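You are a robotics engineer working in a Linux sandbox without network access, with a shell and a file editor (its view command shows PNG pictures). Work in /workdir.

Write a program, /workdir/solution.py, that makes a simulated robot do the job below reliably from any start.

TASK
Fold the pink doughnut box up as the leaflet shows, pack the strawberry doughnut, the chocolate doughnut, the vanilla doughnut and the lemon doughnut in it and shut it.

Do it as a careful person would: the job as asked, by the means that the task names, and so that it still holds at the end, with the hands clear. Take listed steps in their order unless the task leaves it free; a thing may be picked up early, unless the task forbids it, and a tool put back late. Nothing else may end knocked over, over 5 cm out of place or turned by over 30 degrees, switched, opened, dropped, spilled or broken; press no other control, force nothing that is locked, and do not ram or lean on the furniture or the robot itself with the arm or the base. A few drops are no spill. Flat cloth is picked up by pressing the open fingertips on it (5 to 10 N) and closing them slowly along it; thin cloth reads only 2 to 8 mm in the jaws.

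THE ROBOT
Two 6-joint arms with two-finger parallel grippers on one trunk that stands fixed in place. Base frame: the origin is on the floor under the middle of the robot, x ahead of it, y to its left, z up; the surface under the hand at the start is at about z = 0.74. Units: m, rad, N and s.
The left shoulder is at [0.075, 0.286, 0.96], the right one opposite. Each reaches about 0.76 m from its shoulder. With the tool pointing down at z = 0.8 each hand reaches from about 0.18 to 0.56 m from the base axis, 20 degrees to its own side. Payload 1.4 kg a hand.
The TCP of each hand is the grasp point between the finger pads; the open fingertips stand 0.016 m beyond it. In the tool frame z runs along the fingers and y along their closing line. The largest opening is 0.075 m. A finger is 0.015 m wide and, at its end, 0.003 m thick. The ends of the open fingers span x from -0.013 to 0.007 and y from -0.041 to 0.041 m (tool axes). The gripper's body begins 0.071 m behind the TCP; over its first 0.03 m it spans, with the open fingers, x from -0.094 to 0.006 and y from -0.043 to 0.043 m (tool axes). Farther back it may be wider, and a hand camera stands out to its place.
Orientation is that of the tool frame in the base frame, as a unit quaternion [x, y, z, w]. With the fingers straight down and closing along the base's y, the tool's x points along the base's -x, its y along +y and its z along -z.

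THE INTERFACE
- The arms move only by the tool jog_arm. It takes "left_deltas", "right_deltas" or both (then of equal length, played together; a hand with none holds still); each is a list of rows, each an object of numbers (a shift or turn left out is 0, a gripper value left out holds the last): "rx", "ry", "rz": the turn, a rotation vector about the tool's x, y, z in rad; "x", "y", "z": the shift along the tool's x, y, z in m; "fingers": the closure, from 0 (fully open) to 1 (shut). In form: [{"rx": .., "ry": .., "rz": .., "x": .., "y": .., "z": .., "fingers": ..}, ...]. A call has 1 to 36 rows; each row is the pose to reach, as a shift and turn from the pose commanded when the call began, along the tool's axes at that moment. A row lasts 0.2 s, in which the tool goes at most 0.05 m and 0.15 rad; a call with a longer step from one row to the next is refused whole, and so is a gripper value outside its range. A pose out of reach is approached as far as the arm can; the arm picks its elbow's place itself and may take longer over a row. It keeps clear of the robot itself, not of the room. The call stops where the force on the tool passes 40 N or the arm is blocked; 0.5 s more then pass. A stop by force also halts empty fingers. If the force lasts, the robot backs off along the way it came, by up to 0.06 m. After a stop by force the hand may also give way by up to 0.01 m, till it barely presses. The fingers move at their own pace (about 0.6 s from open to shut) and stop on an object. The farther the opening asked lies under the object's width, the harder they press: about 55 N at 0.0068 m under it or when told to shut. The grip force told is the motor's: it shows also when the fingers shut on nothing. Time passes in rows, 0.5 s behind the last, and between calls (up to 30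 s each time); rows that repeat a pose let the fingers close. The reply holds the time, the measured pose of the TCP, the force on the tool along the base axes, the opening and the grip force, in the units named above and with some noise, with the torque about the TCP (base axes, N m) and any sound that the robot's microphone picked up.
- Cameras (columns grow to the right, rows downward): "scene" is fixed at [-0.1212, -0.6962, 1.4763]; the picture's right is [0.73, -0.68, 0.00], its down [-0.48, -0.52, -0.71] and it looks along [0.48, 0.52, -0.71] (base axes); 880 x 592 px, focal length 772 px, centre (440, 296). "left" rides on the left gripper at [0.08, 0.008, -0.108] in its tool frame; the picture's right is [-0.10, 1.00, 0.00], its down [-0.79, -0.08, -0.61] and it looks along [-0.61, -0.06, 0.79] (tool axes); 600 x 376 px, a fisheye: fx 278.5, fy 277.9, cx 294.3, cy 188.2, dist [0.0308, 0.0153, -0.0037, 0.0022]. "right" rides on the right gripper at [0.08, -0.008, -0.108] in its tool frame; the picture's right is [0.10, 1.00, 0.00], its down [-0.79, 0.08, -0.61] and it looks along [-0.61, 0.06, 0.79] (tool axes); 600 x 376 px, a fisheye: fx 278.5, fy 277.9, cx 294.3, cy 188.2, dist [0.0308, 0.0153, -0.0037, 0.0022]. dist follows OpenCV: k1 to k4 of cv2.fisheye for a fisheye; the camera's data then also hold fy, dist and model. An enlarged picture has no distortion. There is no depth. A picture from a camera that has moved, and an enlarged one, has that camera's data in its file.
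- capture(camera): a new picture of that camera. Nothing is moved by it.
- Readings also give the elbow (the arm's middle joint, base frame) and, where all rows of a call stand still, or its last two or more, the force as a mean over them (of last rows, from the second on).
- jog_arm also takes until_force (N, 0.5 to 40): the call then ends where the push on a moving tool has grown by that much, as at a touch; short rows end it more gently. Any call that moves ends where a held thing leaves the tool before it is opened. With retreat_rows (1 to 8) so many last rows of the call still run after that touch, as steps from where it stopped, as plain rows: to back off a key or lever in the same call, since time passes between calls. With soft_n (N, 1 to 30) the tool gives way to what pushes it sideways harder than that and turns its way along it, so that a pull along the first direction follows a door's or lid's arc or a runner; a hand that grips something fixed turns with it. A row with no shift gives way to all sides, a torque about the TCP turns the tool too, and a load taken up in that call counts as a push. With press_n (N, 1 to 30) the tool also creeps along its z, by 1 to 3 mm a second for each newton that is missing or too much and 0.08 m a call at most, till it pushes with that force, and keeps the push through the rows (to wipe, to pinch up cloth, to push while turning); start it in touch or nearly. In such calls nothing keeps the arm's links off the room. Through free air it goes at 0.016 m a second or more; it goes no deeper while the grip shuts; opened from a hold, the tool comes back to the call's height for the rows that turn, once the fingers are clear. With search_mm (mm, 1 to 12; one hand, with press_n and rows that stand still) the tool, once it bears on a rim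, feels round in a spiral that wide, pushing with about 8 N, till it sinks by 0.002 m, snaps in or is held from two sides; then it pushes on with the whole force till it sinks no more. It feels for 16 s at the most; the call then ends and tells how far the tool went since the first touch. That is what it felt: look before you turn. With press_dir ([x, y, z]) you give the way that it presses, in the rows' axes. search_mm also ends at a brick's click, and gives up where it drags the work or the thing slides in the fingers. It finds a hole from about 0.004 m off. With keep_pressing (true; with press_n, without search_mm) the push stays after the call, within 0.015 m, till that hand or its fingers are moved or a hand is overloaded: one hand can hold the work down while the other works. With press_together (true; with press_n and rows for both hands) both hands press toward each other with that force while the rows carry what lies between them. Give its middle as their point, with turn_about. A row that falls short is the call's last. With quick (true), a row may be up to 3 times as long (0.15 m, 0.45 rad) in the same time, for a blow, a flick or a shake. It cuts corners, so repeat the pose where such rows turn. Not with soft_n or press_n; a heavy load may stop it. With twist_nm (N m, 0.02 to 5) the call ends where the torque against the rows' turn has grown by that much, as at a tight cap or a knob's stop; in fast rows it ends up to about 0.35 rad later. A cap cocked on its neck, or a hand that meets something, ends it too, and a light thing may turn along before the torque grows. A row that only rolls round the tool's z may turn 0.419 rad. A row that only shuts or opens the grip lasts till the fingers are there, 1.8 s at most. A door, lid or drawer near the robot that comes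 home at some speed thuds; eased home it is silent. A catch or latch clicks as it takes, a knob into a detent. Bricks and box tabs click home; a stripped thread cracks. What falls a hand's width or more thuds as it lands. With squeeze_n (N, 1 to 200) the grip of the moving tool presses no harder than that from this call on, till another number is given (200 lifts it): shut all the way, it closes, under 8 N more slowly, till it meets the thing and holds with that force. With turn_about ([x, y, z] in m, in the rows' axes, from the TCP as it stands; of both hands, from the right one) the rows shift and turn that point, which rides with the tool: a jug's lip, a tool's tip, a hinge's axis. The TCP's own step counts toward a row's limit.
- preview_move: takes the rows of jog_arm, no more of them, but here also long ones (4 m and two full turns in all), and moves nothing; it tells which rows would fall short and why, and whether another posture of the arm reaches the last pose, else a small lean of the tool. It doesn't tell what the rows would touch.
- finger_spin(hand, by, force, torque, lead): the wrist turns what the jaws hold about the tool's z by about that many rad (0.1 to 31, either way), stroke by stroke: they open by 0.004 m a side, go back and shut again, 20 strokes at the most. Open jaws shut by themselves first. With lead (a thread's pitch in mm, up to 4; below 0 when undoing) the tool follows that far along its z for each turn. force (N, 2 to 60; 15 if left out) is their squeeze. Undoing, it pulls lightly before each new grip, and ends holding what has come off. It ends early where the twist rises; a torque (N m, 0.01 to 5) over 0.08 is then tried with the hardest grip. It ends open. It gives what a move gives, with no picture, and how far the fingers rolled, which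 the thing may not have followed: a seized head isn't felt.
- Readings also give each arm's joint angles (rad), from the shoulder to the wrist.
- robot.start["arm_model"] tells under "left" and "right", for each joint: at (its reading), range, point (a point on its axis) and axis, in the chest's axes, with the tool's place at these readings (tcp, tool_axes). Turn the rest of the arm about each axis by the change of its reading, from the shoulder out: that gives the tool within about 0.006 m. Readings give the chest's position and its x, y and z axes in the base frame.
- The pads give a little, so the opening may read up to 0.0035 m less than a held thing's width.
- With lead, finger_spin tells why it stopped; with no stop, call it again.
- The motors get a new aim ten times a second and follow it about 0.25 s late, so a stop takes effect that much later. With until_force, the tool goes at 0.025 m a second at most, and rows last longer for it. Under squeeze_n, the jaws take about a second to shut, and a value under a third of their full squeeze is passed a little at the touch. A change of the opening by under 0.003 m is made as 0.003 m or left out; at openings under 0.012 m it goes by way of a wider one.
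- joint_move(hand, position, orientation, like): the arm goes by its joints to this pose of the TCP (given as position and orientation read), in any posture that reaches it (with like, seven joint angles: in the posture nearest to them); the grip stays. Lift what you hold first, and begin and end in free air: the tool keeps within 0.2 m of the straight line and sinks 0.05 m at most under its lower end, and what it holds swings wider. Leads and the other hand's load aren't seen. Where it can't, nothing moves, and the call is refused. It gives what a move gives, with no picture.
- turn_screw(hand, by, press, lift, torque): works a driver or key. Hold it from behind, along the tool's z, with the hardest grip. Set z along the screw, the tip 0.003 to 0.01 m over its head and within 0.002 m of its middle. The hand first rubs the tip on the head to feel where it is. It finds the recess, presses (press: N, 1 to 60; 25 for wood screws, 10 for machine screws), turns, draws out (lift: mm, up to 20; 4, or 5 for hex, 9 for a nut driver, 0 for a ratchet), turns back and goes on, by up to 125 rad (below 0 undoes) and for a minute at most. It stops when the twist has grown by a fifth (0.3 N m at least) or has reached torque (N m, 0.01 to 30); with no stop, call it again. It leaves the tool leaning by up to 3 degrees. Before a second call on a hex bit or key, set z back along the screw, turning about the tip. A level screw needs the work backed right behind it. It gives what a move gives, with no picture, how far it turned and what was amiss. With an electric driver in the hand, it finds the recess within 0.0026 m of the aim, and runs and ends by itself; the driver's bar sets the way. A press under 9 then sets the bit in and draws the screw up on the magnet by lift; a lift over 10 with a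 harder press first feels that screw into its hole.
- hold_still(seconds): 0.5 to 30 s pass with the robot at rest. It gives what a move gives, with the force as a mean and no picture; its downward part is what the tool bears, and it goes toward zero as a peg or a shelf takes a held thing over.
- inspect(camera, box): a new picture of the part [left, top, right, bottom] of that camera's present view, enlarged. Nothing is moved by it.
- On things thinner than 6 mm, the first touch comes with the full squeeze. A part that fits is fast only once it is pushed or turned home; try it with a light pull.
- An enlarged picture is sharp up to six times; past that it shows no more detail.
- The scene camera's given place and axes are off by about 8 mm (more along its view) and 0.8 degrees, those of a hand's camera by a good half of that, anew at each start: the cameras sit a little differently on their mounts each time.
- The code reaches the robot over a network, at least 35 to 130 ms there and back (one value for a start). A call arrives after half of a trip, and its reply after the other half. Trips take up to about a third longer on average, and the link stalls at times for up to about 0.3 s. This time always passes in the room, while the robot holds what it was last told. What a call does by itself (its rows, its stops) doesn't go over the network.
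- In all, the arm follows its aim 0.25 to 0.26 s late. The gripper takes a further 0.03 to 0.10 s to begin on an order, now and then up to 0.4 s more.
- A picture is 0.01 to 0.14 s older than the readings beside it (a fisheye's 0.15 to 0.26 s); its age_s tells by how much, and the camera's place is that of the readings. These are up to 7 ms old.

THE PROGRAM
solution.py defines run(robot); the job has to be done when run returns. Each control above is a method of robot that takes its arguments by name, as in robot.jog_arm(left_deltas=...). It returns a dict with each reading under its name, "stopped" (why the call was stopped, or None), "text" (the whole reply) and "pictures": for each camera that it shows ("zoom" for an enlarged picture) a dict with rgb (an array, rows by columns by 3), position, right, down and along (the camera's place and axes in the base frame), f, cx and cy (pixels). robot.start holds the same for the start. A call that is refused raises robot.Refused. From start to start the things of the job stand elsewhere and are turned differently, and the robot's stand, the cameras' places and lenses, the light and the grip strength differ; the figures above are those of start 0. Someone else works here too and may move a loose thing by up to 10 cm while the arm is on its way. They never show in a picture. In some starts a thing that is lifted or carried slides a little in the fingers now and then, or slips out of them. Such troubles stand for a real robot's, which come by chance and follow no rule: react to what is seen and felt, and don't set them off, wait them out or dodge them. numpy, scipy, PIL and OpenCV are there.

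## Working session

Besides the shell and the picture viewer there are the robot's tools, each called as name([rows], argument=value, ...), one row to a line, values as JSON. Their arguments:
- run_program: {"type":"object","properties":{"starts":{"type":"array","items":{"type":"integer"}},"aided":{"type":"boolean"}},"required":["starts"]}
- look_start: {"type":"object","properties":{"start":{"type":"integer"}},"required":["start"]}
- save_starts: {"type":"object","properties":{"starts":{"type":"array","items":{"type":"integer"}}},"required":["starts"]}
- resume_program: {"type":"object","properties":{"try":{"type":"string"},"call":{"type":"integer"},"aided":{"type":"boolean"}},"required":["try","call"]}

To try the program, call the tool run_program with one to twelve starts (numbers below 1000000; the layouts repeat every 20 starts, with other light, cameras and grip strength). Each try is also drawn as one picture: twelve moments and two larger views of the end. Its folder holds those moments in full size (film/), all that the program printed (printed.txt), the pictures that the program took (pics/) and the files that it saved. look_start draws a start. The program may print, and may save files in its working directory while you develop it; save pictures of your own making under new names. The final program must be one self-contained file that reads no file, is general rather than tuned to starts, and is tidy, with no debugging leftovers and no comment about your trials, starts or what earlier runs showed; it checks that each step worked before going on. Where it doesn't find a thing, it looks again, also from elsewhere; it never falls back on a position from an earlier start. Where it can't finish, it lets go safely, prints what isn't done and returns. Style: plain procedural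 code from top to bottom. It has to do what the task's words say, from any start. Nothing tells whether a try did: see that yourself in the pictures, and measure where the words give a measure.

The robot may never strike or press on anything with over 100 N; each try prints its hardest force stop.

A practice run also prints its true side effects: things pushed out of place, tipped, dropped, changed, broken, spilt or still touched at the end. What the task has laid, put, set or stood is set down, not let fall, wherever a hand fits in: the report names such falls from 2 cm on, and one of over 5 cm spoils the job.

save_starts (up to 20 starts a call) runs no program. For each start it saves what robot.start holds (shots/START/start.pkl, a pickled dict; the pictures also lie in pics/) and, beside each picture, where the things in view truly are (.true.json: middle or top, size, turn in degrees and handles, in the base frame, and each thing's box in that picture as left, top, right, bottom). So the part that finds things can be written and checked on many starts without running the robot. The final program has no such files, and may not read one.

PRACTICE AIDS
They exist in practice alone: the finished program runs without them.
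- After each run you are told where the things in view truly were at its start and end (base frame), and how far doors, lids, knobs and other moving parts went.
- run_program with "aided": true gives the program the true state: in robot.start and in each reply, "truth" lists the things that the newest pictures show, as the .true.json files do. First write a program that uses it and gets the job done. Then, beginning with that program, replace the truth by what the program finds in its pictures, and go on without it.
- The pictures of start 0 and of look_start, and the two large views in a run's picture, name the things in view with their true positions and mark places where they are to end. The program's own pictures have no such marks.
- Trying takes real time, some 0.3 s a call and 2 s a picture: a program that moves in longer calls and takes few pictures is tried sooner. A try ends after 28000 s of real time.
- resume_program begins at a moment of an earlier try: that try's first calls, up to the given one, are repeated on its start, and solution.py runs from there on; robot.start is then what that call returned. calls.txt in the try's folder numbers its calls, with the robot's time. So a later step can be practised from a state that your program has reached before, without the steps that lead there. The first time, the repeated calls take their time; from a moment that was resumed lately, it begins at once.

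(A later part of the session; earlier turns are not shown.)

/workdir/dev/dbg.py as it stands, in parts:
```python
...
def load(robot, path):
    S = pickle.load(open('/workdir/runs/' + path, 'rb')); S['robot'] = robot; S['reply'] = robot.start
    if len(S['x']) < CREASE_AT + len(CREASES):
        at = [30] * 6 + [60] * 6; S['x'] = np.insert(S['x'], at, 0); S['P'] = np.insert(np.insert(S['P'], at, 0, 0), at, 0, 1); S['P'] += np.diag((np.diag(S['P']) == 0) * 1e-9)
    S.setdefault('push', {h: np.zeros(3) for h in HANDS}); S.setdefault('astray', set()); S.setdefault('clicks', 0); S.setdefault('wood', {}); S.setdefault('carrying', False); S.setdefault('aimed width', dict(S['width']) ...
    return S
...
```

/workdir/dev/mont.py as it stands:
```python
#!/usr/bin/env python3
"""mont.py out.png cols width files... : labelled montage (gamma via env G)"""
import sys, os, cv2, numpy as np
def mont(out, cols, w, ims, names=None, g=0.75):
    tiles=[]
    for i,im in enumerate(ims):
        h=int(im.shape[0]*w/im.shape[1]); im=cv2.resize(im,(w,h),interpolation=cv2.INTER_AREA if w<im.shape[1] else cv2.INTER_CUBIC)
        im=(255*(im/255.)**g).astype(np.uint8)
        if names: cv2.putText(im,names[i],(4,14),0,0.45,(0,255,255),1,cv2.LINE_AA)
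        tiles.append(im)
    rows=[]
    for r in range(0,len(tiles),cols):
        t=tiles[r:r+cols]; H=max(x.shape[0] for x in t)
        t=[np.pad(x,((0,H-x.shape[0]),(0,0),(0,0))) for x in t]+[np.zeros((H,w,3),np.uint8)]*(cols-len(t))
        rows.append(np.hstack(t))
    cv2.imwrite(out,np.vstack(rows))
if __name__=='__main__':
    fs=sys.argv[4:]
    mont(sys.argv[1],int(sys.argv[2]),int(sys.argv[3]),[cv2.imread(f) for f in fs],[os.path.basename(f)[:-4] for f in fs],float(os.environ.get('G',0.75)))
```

View /tmp/m.png

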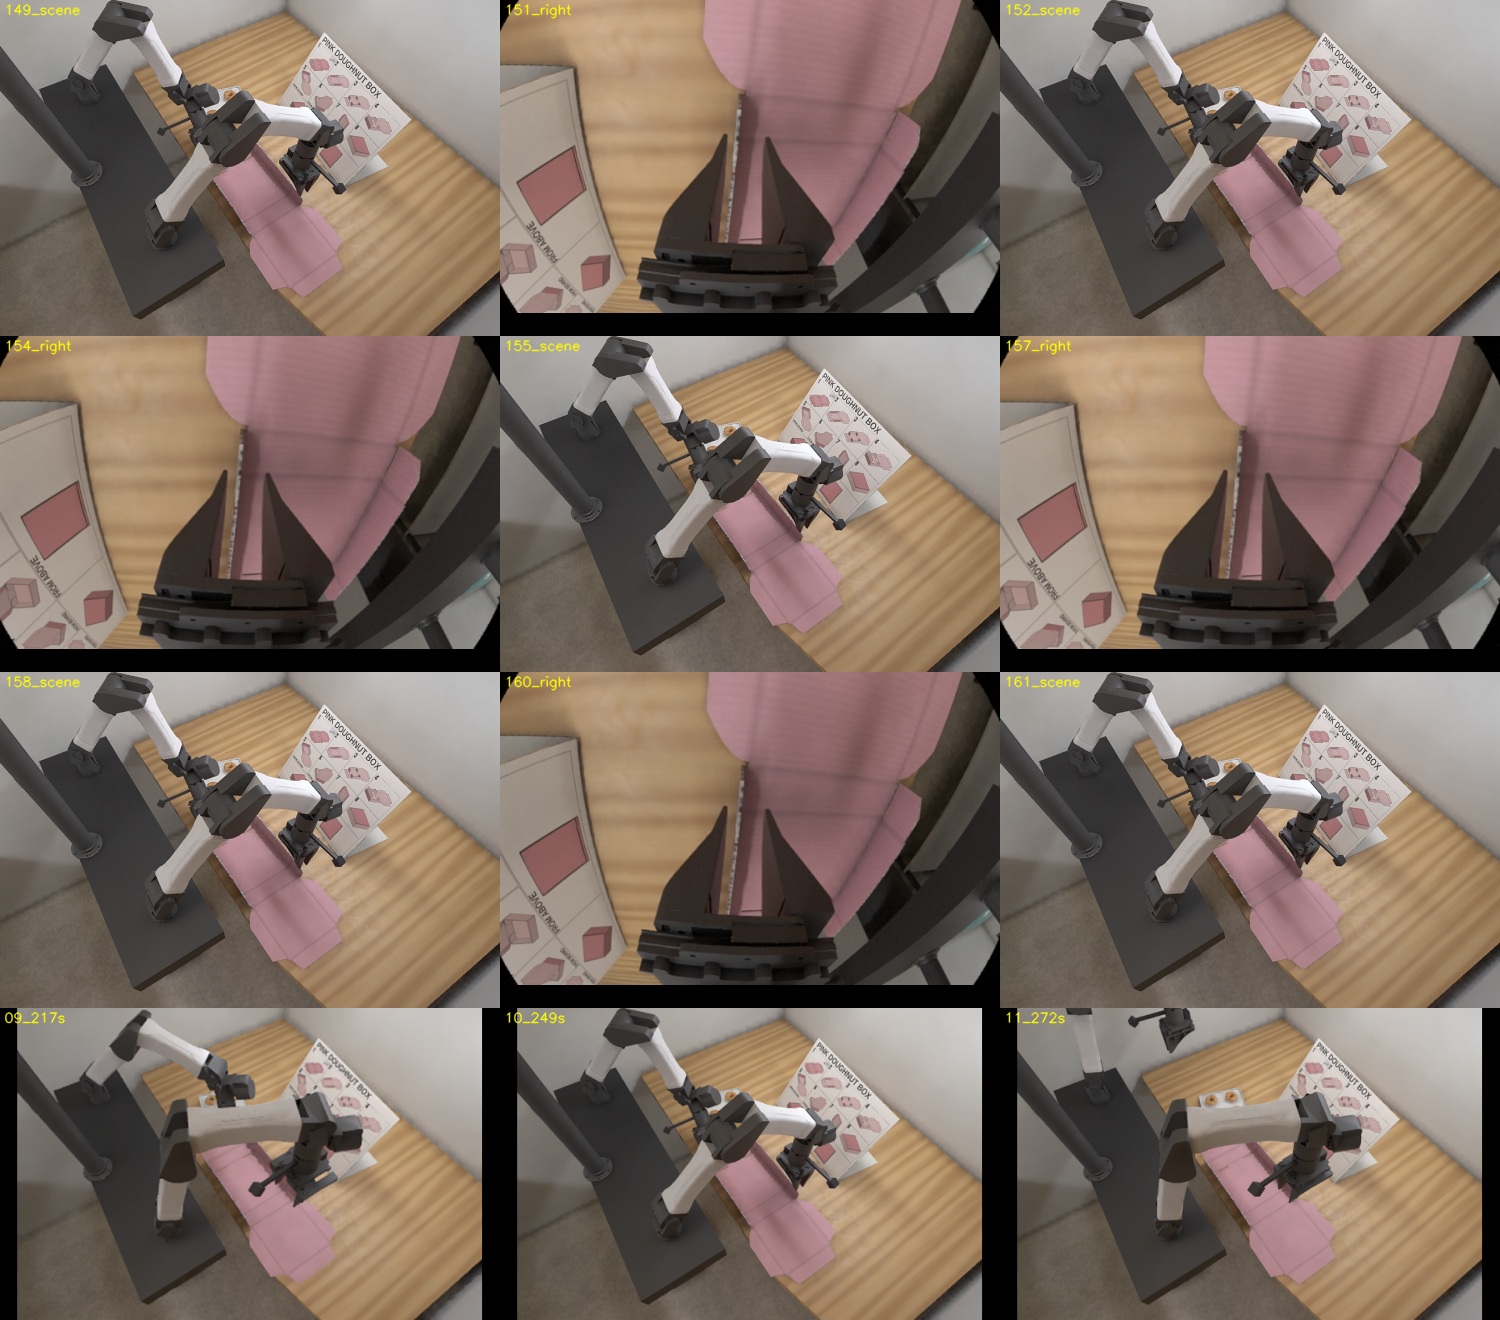

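```bash
cd /workdir && cat src/d_see.py
```

```text
# ---------------------------------------------------------------- seeing the box

def project(picture, points):
    """Pixels of points that are given in the camera's frame."""
    x, y, z = points[..., 0], points[..., 1], points[..., 2]
    if picture.get("model") == "fisheye":
        r = np.hypot(x, y) + 1e-12
        t = np.arctan2(r, z)
        scale = t * np.polyval(np.r_[picture["dist"][::-1], 1.0], np.minimum(t, 1.5) ** 2) / r
    else:
        scale = 1 / np.maximum(z, 1e-3)
    return np.stack([picture["cx"] - 0.5 + picture["f"] * scale * x,
                     picture["cy"] - 0.5 + picture.get("fy", picture["f"]) * scale * y], axis=-1)


def rays(picture, pixels):
    """The directions of these pixels in the camera's frame."""
    focal = picture["f"], picture.get("fy", picture["f"])
    flat = (pixels + 0.5 - (picture["cx"], picture["cy"])) / focal
    r = np.linalg.norm(flat, axis=-1, keepdims=True) + 1e-12
    t = np.arctan(r)
    if picture.get("model") == "fisheye":
        for _ in range(5):
            t = r / np.polyval(np.r_[picture["dist"][::-1], 1.0], t ** 2)
    return np.concatenate([np.sin(t) * flat / r, np.cos(t)], axis=-1)


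def sample(image, pixels):
    """The image's values at these pixels, and zero outside."""
    pixels = np.clip(pixels, -100, 3000).astype(np.float32)
    flat = pixels.reshape(len(pixels), -1, 2)
    return cv2.remap(image, flat[..., 0], flat[..., 1], cv2.INTER_LINEAR).reshape(pixels.shape[:-1])


def sides_of(outline):
    """The outward normals of a convex outline's sides, and how far out they lie."""
    edges = np.roll(outline, -1, axis=0) - outline
    normals = np.c_[edges[:, 1], -edges[:, 0]] / np.linalg.norm(edges, axis=1)[:, None]
    return normals, np.sum(outline * normals, axis=1)


def inside_outline(outline, points):
    normals, offsets = sides_of(outline)
    return np.all(points[..., :2] @ normals.T < offsets, axis=-1)


def is_cut(point, normal):
    """Whether the blank ends at this point of a piece's outline."""
    return not any(inside_outline(outline, point + 0.0002 * normal) for _, outline in PIECES)


def make_rim():
    """Points along the borders of both faces of each piece: panel, flat place, direction."""
    rim = []
    for name, outline in PIECES + [("floor", slot[::-1]) for slot in SLOTS]:
        for a, b in zip(outline, np.roll(outline, -1, axis=0)):
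            count = int(np.linalg.norm(b - a) / 0.004)
            rim += [np.r_[list(PANELS).index(name), a + (b - a) * (k + 0.5) / count, z, unit(b - a), 0]
                    for k in range(count) for z in (0, CARD)]
    rim = np.array(rim)
    return rim[:, 0].astype(int), rim[:, 1:4], rim[:, 4:7]


def make_slab(outline):
    """The planes that bound a piece of card: normals, offsets, and which of them are cut edges."""
    normals, offsets = sides_of(outline)
    middles = (outline + np.roll(outline, -1, axis=0)) / 2
    return (np.r_[np.c_[normals, 0 * offsets], [UP, -UP]], np.r_[offsets, CARD, 0],
            np.array([is_cut(p, normal) for p, normal in zip(middles, normals)] + [False] * 2))


RIM_PANEL, RIM_POINT, RIM_WAY = make_rim()
SLABS = [(name, *make_slab(outline)) for name, outline in PIECES]
CARRIES = np.eye(len(PANELS), dtype=bool)
for _child, _panel in enumerate(PANELS.values()):
    if _panel["parent"]:
        CARRIES[:, _child] |= CARRIES[:, list(PANELS).index(_panel["parent"])]


def cast_rays(frames, eye, points):
    """From the eye through the points: the share of the way to the first card met, and whether it shows pink."""
    share, pink = np.full(len(points), np.inf), np.zeros(len(points), bool)
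    for name, normals, offsets, cut in SLABS:
        start, way = apply(inverse(frames[name]), eye), (points - eye) @ frames[name][:3, :3]
        slope = way @ normals.T + 1e-12
        t = (offsets - normals @ start) / slope
        enter = np.where(slope < 0, t, 0.0)
        near = enter.max(axis=1)
        meets = (near > 0) & (near < np.minimum(share, np.where(slope > 0, t, np.inf).min(axis=1)))
        shows = ~cut[enter.argmax(axis=1)]
        if name == "floor":
            for slot in SLOTS:
                shows &= ~inside_outline(slot, start + near[:, None] * way)
        share[meets], pink[meets] = near[meets], shows[meets]
    return share, pink


def visible_rim(angles, eye, focal):
    """The rim points at which, seen from the eye, pink ends: their indices, and the way across to the other side."""
    frames = panel_frames(angles)
    F = np.array(list(frames.values()))[RIM_PANEL]
    point = np.einsum("nij,nj->ni", F[:, :3, :3], RIM_POINT) + F[:, :3, 3]
    distance = np.linalg.norm(eye - point, axis=1)
    across = np.cross(np.einsum("nij,nj->ni", F[:, :3, :3], RIM_WAY), (eye - point) / distance[:, None])
    size = np.linalg.norm(across, axis=1)
    chosen = np.flatnonzero((cast_rays(frames, eye, point)[0] > 1 - 0.0005 / distance) & (size > 0.25))
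    point, across = point[chosen], across[chosen] / size[chosen, None]
    strip = np.maximum(0.002, 2.4 * distance[chosen, None] / focal)
    a, b, c, d = (cast_rays(frames, eye, point + offset * across)[1] for offset in (-strip, -0.0005, 0.0005, strip))
    edge = (a == b) & (b != c) & (c == d)
    return chosen[edge], (across * np.where(a, 1, -1)[:, None])[edge]


def pinkness(picture):
    """How pink each pixel is, where the dark robot doesn't hide the view, and how bright each pixel is."""
    rgb = picture["rgb"].astype(np.float32)
    pink = cv2.GaussianBlur((rgb[..., 0] + rgb[..., 2]) / 2 - rgb[..., 1], (0, 0), 0.6)
    bright = cv2.GaussianBlur(rgb.max(axis=2), (0, 0), 1.0)
    card = np.median(bright[pink >= np.percentile(pink, 97)])
    dark = cv2.morphologyEx(np.uint8(bright < 0.42 * card), cv2.MORPH_OPEN, np.ones((7, 7)))
    dark[picture.get("free of robot", np.s_[:0])] = 0
    seen = cv2.erode(1 - dark, np.ones((9, 9)), borderValue=0)
    return pink / np.percentile(pink, 97), seen.astype(np.float32), bright / card


def camera_model(S, camera, picture):
    """A function that gives the camera's true frame for an estimate."""
    if camera == "scene":
        return lambda x: camera_frame(picture) @ twist(x[SCENE_AT:SCENE_AT + 6])
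    q = S["q"][camera]
    load, lead = load_and_lead(S, camera)

    def true_frame(x):
        errors = x[ARM_AT[camera]]
        tool = seat_frame(camera, errors) @ forward(camera, q + joint_errors(errors, load, lead))
        return tool @ S["mount"][camera] @ twist(errors[6:12])
    return true_frame


def fit_box(S, camera, picture, reach=12):
    """Update the estimate by the card's edges in a picture; counts each panel's rim points: found, and in view."""
    pink, seen, _ = pinkness(picture)
    true_frame = camera_model(S, camera, picture)
    size = len(S["x"])
    shake = np.r_[[0.0005] * 3, [0.002] * 3] * (0.1 if camera == "scene" else 1.0)
    prior = np.linalg.inv(np.block([[S["P"], np.zeros((size, 6))], [np.zeros((6, size)), np.diag(shake ** 2)]]))
    guess = np.r_[S["x"], np.zeros(6)]
    x = guess.copy()
    own = slice(SCENE_AT, SCENE_AT + 6) if camera == "scene" else ARM_AT[camera]
    placing = np.r_[own, BOX_AT:BOX_AT + 3, size:size + 6]

    def view(x):
        return inverse(true_frame(x) @ twist(x[size:])) @ on_table(*x[BOX_AT:BOX_AT + 3])

    for radius in [r for r in (40, 28, 18, 12, 8, 5, 3, 3) if r <= reach]:
        V = view(x)
        angles = dict(zip(CREASES, x[CREASE_AT:size]))
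        rim, across = visible_rim(angles, inverse(V)[:3, 3], picture["f"])
        panel, frames = RIM_PANEL[rim], V @ np.array(list(panel_frames(angles).values()))
        R = frames[panel, :3, :3]
        points = np.einsum("nij,nj->ni", R, RIM_POINT[rim]) + frames[panel, :3, 3]
        pixels = project(picture, points)
        slope = np.stack([project(picture, points + 1e-5 * e) - pixels for e in np.eye(3)], axis=-1) / 1e-5
        along = np.einsum("nij,njk,nk->ni", slope, R, RIM_WAY[rim])
        out = np.c_[along[:, 1], -along[:, 0]] / np.linalg.norm(along, axis=1)[:, None]
        out *= np.sign(np.einsum("ni,nij,nj->n", out, slope, across @ V[:3, :3].T))[:, None]
        steps = np.arange(-radius - 2, radius + 2.1, 0.5)
        line = pixels[:, None] + steps[None, :, None] * out[:, None]
        values, clear = sample(pink, line), sample(seen, line)
        fall = (values[:, :-4] - values[:, 4:]) * (clear[:, 2:-2] > 0.9)
        fall = (fall[:, :-2] + fall[:, 1:-1] + fall[:, 2:]) / 3
        steps = steps[3:-3]
        best = np.clip(np.argmax(fall * np.exp(-0.5 * (steps / radius) ** 2), axis=1), 1, len(steps) - 2)
        a, b, c = (fall[np.arange(len(best)), best + k] for k in (-1, 0, 1))
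        miss = steps[best] + np.clip(0.25 * (a - c) / np.minimum(a - 2 * b + c, -1e-6), -0.5, 0.5)
        shown = (clear[:, clear.shape[1] // 2] > 0.9) & (np.hypot(points[:, 0], points[:, 1]) < 2.2 * points[:, 2])
        inside = values[np.arange(len(best)), np.maximum(best - 1, 0)]
        found = shown & (inside > 0.2) & (b > 0.09 + 0.12 * inside)
        pull = np.einsum("ni,nij->nj", out, slope)
        J = np.zeros((len(points), size + 6))
        shifts = np.array([untwist(view(x + 1e-6 * np.eye(size + 6)[k]) @ inverse(V)) / 1e-6 for k in placing])
        J[:, placing] = np.c_[pull, np.cross(points, pull)] @ shifts.T
        for k, name in enumerate(CREASES):
            F = frames[k + 1]
            moves = np.cross(F[:3, :3] @ PANELS[name]["axis"], points - apply(F, PANELS[name]["point"]))
            J[:, CREASE_AT + k] = np.sum(pull * moves, axis=1) * CARRIES[k + 1, panel]
        step = np.zeros(size + 6)
        for scale in (radius, radius / 2, radius / 4, radius / 6, radius / 6):
            weight = found / (1 + ((miss - J @ step) / max(scale, 0.7)) ** 2) ** 2
            noise = max(0.7, scale) ** 2
            H = prior + J.T @ (J * weight[:, None]) / noise
            step = np.linalg.solve(H, J.T @ (weight * miss) / noise - prior @ (x - guess))
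        x += step
    S["x"], S["P"] = x[:size], np.linalg.inv(H)[:size, :size]
    found &= np.abs(miss - J @ step) < 1.4
    S["dbg"] = (pixels, found, shown, panel)  #dev
    return np.array([np.bincount(panel[chosen], minlength=len(PANELS)) for chosen in (found, shown)])


def share_found(counts, name="floor", least=30):
    """The share of the rim points in view that were found, on a panel and all that it carries."""
    found, shown = counts @ CARRIES[list(PANELS).index(name)]
    return found / max(shown, least)


def agreement(S, camera, picture):
    """How much of what the estimate expects to be pink is so, less how much of it isn't."""
    pink, seen, bright = (image[::3, ::3].ravel() for image in pinkness(picture))
    rows, columns = picture["rgb"].shape[:2]
    pixels = np.stack(np.meshgrid(np.arange(0, columns, 3), np.arange(0, rows, 3)), axis=-1).reshape(-1, 2)
    V = inverse(box_frame(S)) @ camera_model(S, camera, picture)(S["x"])
    expected = cast_rays(panel_frames(crease_angles(S)), V[:3, 3], apply(V, rays(picture, pixels)))[1]
    return np.sum(expected * seen * np.clip(pink / np.maximum(bright, 0.3) - 0.55, -0.25, 0.25))


def search_box(S, camera, picture, span, turns):
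    """The place and turn, around the expected ones, at which the card's outline fits a picture best."""
    pink, seen, _ = pinkness(picture)
    pink = cv2.GaussianBlur(np.clip(pink, 0, 1), (0, 0), 1.5)
    back = inverse(camera_model(S, camera, picture)(S["x"]))
    rim, across = visible_rim(crease_angles(S), inverse(back @ box_frame(S))[:3, 3], picture["f"])
    F = np.array(list(panel_frames(crease_angles(S)).values()))[RIM_PANEL[rim]]
    points = np.einsum("nij,nj->ni", F[:, :3, :3], RIM_POINT[rim]) + F[:, :3, 3]
    pairs = np.array([points - 0.008 * across, points + 0.008 * across])[:, ::len(rim) // 120 + 1]
    steps = np.arange(-span, span + 0.001, 0.008)
    shifts = np.stack(np.meshgrid(steps, steps, [0.0]), axis=-1).reshape(-1, 3)
    x, y, yaw = S["x"][BOX_AT:BOX_AT + 3]
    best = (-np.inf,)
    for angle in yaw + np.arange(-turns, turns + 0.01, 0.05):
        pixels = project(picture, apply(back, apply(on_table(x, y, angle), pairs) + shifts[:, None, None]))
        values, clear = sample(pink, pixels), sample(seen, pixels).min(axis=1)
        scores = np.sum(clear * (values[:, 0] - values[:, 1] - 0.25), axis=1)
        best = max(best, (scores.max(), *(shifts[scores.argmax(), :2] + (x, y)), angle))
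    return best[1:]


def take(S, camera):
    return S["robot"].capture(camera=camera)["pictures"][camera]


def best_fit(S, camera, picture, guesses):
    """Fit the picture from each guess, an estimate with its covariance, and keep the fit that agrees best."""
    fits = []
    for x, P in guesses:
        S["x"], S["P"] = x.copy(), P.copy()
        counts = fit_box(S, camera, picture, 28)
        fits.append((agreement(S, camera, picture), counts, S["x"], S["P"]))
    counts, S["x"], S["P"] = max(fits, key=lambda fit: fit[0])[1:]
    return counts


def other_angles(S, x, P, name):
    """Guesses that differ in the angle of one crease."""
    for degrees in range(0, 150, 10 if name in ("back", "lid") else 20):
        S["x"], S["P"] = x.copy(), P.copy()
        expect_crease(S, name, degrees, 12)
        yield S["x"], S["P"]


def look(S, camera, *panels, picture=None, reach=12):
    """Update the estimate by a picture, searching where it fits badly; tells if the box and these panels showed."""
    picture = picture or take(S, camera)
    x, P = S["x"].copy(), S["P"].copy()
    needed, best = 0.55, (False, x, P)
    for attempt in ("near", "wide", "search"):
        S["x"], S["P"] = x.copy(), P.copy()
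        if attempt == "wide":
            box_may_have_moved(S, 0.008)
        if attempt == "search":
            for k, (value, doubt) in enumerate(zip(search_box(S, camera, picture, 0.12, 0.5), (0.01, 0.01, 0.05))):
                expect(S, BOX_AT + k, value, doubt)
        guess = S["x"].copy(), S["P"].copy()
        counts = fit_box(S, camera, picture, reach if attempt == "near" else 28)
        for name in panels:
            if share_found(counts, name, 8) < 0.7:
                counts = best_fit(S, camera, picture, [guess] + list(other_angles(S, *guess, name)))
                guess[0][CREASE_AT:] = S["x"][CREASE_AT:]
                attempt += ' ' + name  #dev
        if share_found(counts) > needed:
            needed = share_found(counts) + 0.08
            best = (all(share_found(counts, name, 8) > 0.5 for name in panels), S["x"], S["P"])
            S["share"] = '%s %.2f' % (attempt, share_found(counts)) + ''.join(' %d/%d' % tuple(counts @ CARRIES[list(PANELS).index(n)]) for n in panels)  #dev
        if needed > 0.88:
            break
    seen, S["x"], S["P"] = best
    if needed == 0.55: S['share'] = 'NOT SEEN'  #dev
    return seen


def fit_fingertips(S, hand):
    """Update the camera's mount by where the open or shut fingertips show."""
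    picture = S["robot"].inspect(camera=hand, box=[200, 90, 400, 230])["pictures"]["zoom"]
    bright = picture["rgb"].max(axis=2)
    dark = cv2.morphologyEx(np.uint8(bright < 0.47 * np.median(bright[:280])), cv2.MORPH_OPEN, np.ones((5, 5)))
    labels = cv2.connectedComponents(dark)[1]
    half = S["width"][hand] / 2 + 0.002
    rows, columns = np.nonzero(np.isin(labels, np.setdiff1d(labels[-1], [0])))
    for y in ((-half, half) if half > 0.005 else (0.0,)):
        def pixel(x):
            return project(picture, apply(inverse(S["mount"][hand] @ twist(x[ARM_AT[hand]][6:12])), (0.005, y, TIP)))
        guess = pixel(S["x"])
        near = (np.abs(columns - guess[0]) < 60) & (np.abs(rows - guess[1]) < 70)
        if near.sum() < 200:
            return False
        top = rows[near].min()
        if not observe(S, pixel, np.array([columns[near & (rows < top + 6)].mean(), top]), (1.5, 1.5)):
            return False
    return True
```

```bash
cd /workdir/runs/082_start105 && awk '$2>425' calls.txt | tr '\n' ';' | sed 's/ s jog_arm//g'; echo; ls pics/*.png | tail -42 | tr '\n' ' '; python ../../dev/mont.py /tmp/m.png 3 500 film/0[4-9]* film/1*
```

```text
212 425.4;213 427.9;214 428.9;215 430.7;216 431.6 s joint_move;217 433.4;218 433.6 s capture;219 436.1;220 436.9;221 437.7;222 438.6;223 439.4;224 440.3;225 441.1;226 442.0;227 442.8;228 443.6;229 445.4;230 446.6;231 448.2;232 449.0;233 450.2;234 452.1;235 452.9 s joint_move;236 456.0;237 457.8;238 457.9 s capture;239 459.6;240 460.6;241 461.7;242 464.3;243 465.8;244 467.9;245 472.6;246 474.6;247 477.3;248 479.7;249 480.8;250 481.8;251 484.2;252 489.1;253 489.2 s capture;254 491.6;255 492.7;256 494.0;257 495.2;258 497.9;259 500.7;260 501.8;261 502.9;262 503.7;263 504.6;264 505.4;265 511.0 s hold_still;266 514.5;267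 516.3;268 518.1;269 519.0 s joint_move;270 523.8;271 523.9 s capture;272 557.9;273 558.0 s capture;274 560.5;275 561.4;276 566.4;277 567.2;278 568.2;279 569.0;280 571.1;281 572.0;282 572.8;283 573.6;284 574.5;285 575.4;286 576.2;287 581.9 s hold_still;288 585.3;289 586.5;290 591.4;291 591.5 s capture;292 600.9;293 601.0 s capture;294 602.2;295 603.6;296 605.9;297 608.1;298 610.5;299 610.7 s capture;300 622.5;301 622.6 s capture;302 623.8;303 625.3;304 627.7;305 632.0;306 637.6 s hold_still;307 640.1;308 642.1;309 646.3;310 646.4 s capture;311 667.9;312 669.4;313 671.5;314 671.6 s capture;315 681.0;316 681.1 s capture;317 682.4;318 683.8;319 685.6;320 689.7;321 695.3 s hold_still;322 698.5;323 700.4;324 705.1;325 705.2 s capture;326 742.1;327 742.2 s capture;328 743.5;329 745.1;330 747.0;331 754.1;332 759.7 s hold_still;333 763.3;334 765.2;335 769.5;336 769.6 s capture;337 773.5;338 774.9;339 777.0;340 777.1 s capture;341 779.7;342 779.9 s capture;343 781.1;344 782.5;345 784.3;346 786.2;347 788.5;348 788.6 s capture;349 795.4;350 795.5 s capture;351 796.7;352 798.1;353 800.2;354 802.3;355 805.1;356 805.3 s capture;357 812.1;358 812.2 s capture;359 813.7;360 815.2;361 817.6;362 819.7;363 822.3;364 822.4 s capture;365 829.4;366 829.5 s capture;367 830.7;368 832.1;369 834.2;370 836.1;371 838.7;372 838.9 s capture;373 845.0;374 845.1 s capture;375 846.4;376 848.0;377 850.5;378 852.5;379 855.2;380 855.3 s capture;381 861.0;382 863.9;383 865.8;384 866.6 s joint_move;385 871.7;
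pics/122_left.png pics/125_left.png pics/126_zoom.png pics/128_left.png pics/133_right.png pics/145_right.png pics/147_right.png pics/158_right.png pics/165_right.png pics/176_right.png pics/179_right.png pics/190_right.png pics/196_right.png pics/206_right.png pics/215_right.png pics/220_left.png pics/258_right.png pics/279_right.png pics/295_right.png pics/314_right.png pics/317_right.png pics/336_right.png pics/338_right.png pics/344_right.png pics/346_right.png pics/356_right.png pics/361_right.png pics/363_right.png pics/373_right.png pics/375_right.png pics/385_right.png pics/389_right.png pics/391_right.png pics/398_right.png pics/400_right.png pics/406_right.png pics/408_right.png pics/414_right.png pics/417_right.png pics/423_right.png pics/425_right.png pics/431_right.png 
```

View /tmp/m.png

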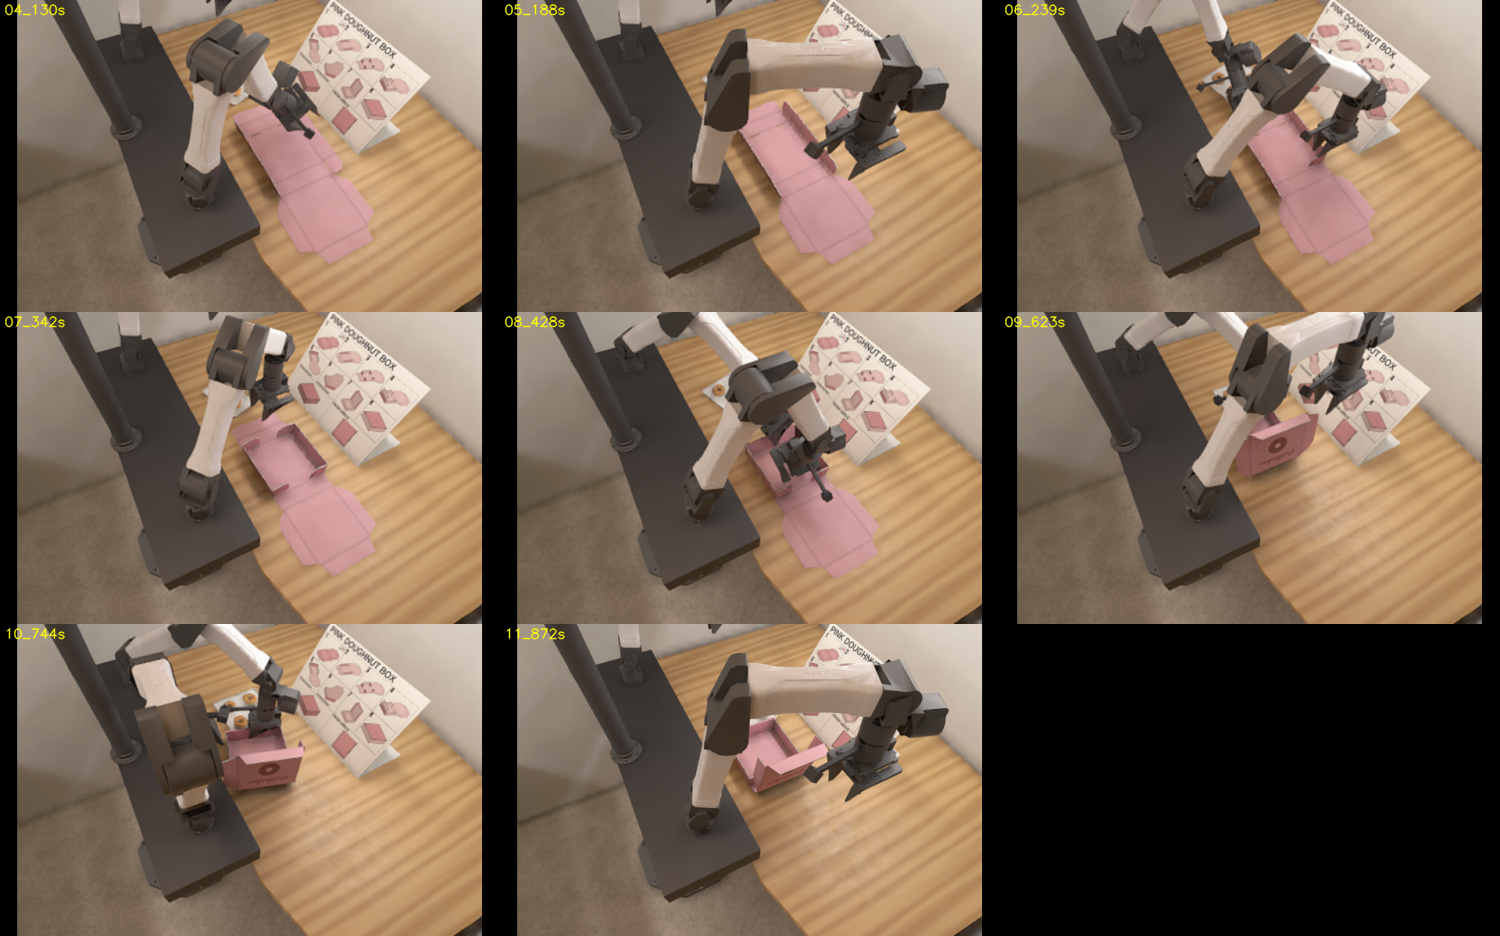

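```bash
cd /workdir/runs/082_start105 && python ../../dev/mont.py /tmp/m.png 3 560 pics/295_right.png pics/314_right.png pics/317_right.png pics/336_right.png pics/385_right.png pics/389_right.png pics/391_right.png pics/398_right.png pics/431_right.png; python - <<'E'
import json
for n in (295,314,317,336,391):
    d=json.load(open('pics/%d_right.json'%n)); print(n,d['position'],d['along'],d['right'])
E
```

```text
295 [0.222, -0.5267, 0.8573] [0.8383, 0.1245, -0.5308] [0.3579, 0.6088, 0.708]
314 [0.1994, -0.203, 1.1332] [0.6322, 0.0789, -0.7708] [-0.1126, 0.9936, 0.0093]
317 [0.2155, -0.4367, 0.9488] [0.776, 0.0219, -0.6303] [0.4372, 0.7016, 0.5627]
336 [0.1961, -0.1823, 1.1355] [0.6478, 0.0677, -0.7588] [-0.0721, 0.997, 0.0275]
391 [0.2273, -0.3281, 1.1139] [0.7951, 0.2174, -0.5663] [-0.0546, 0.9554, 0.2903]
```

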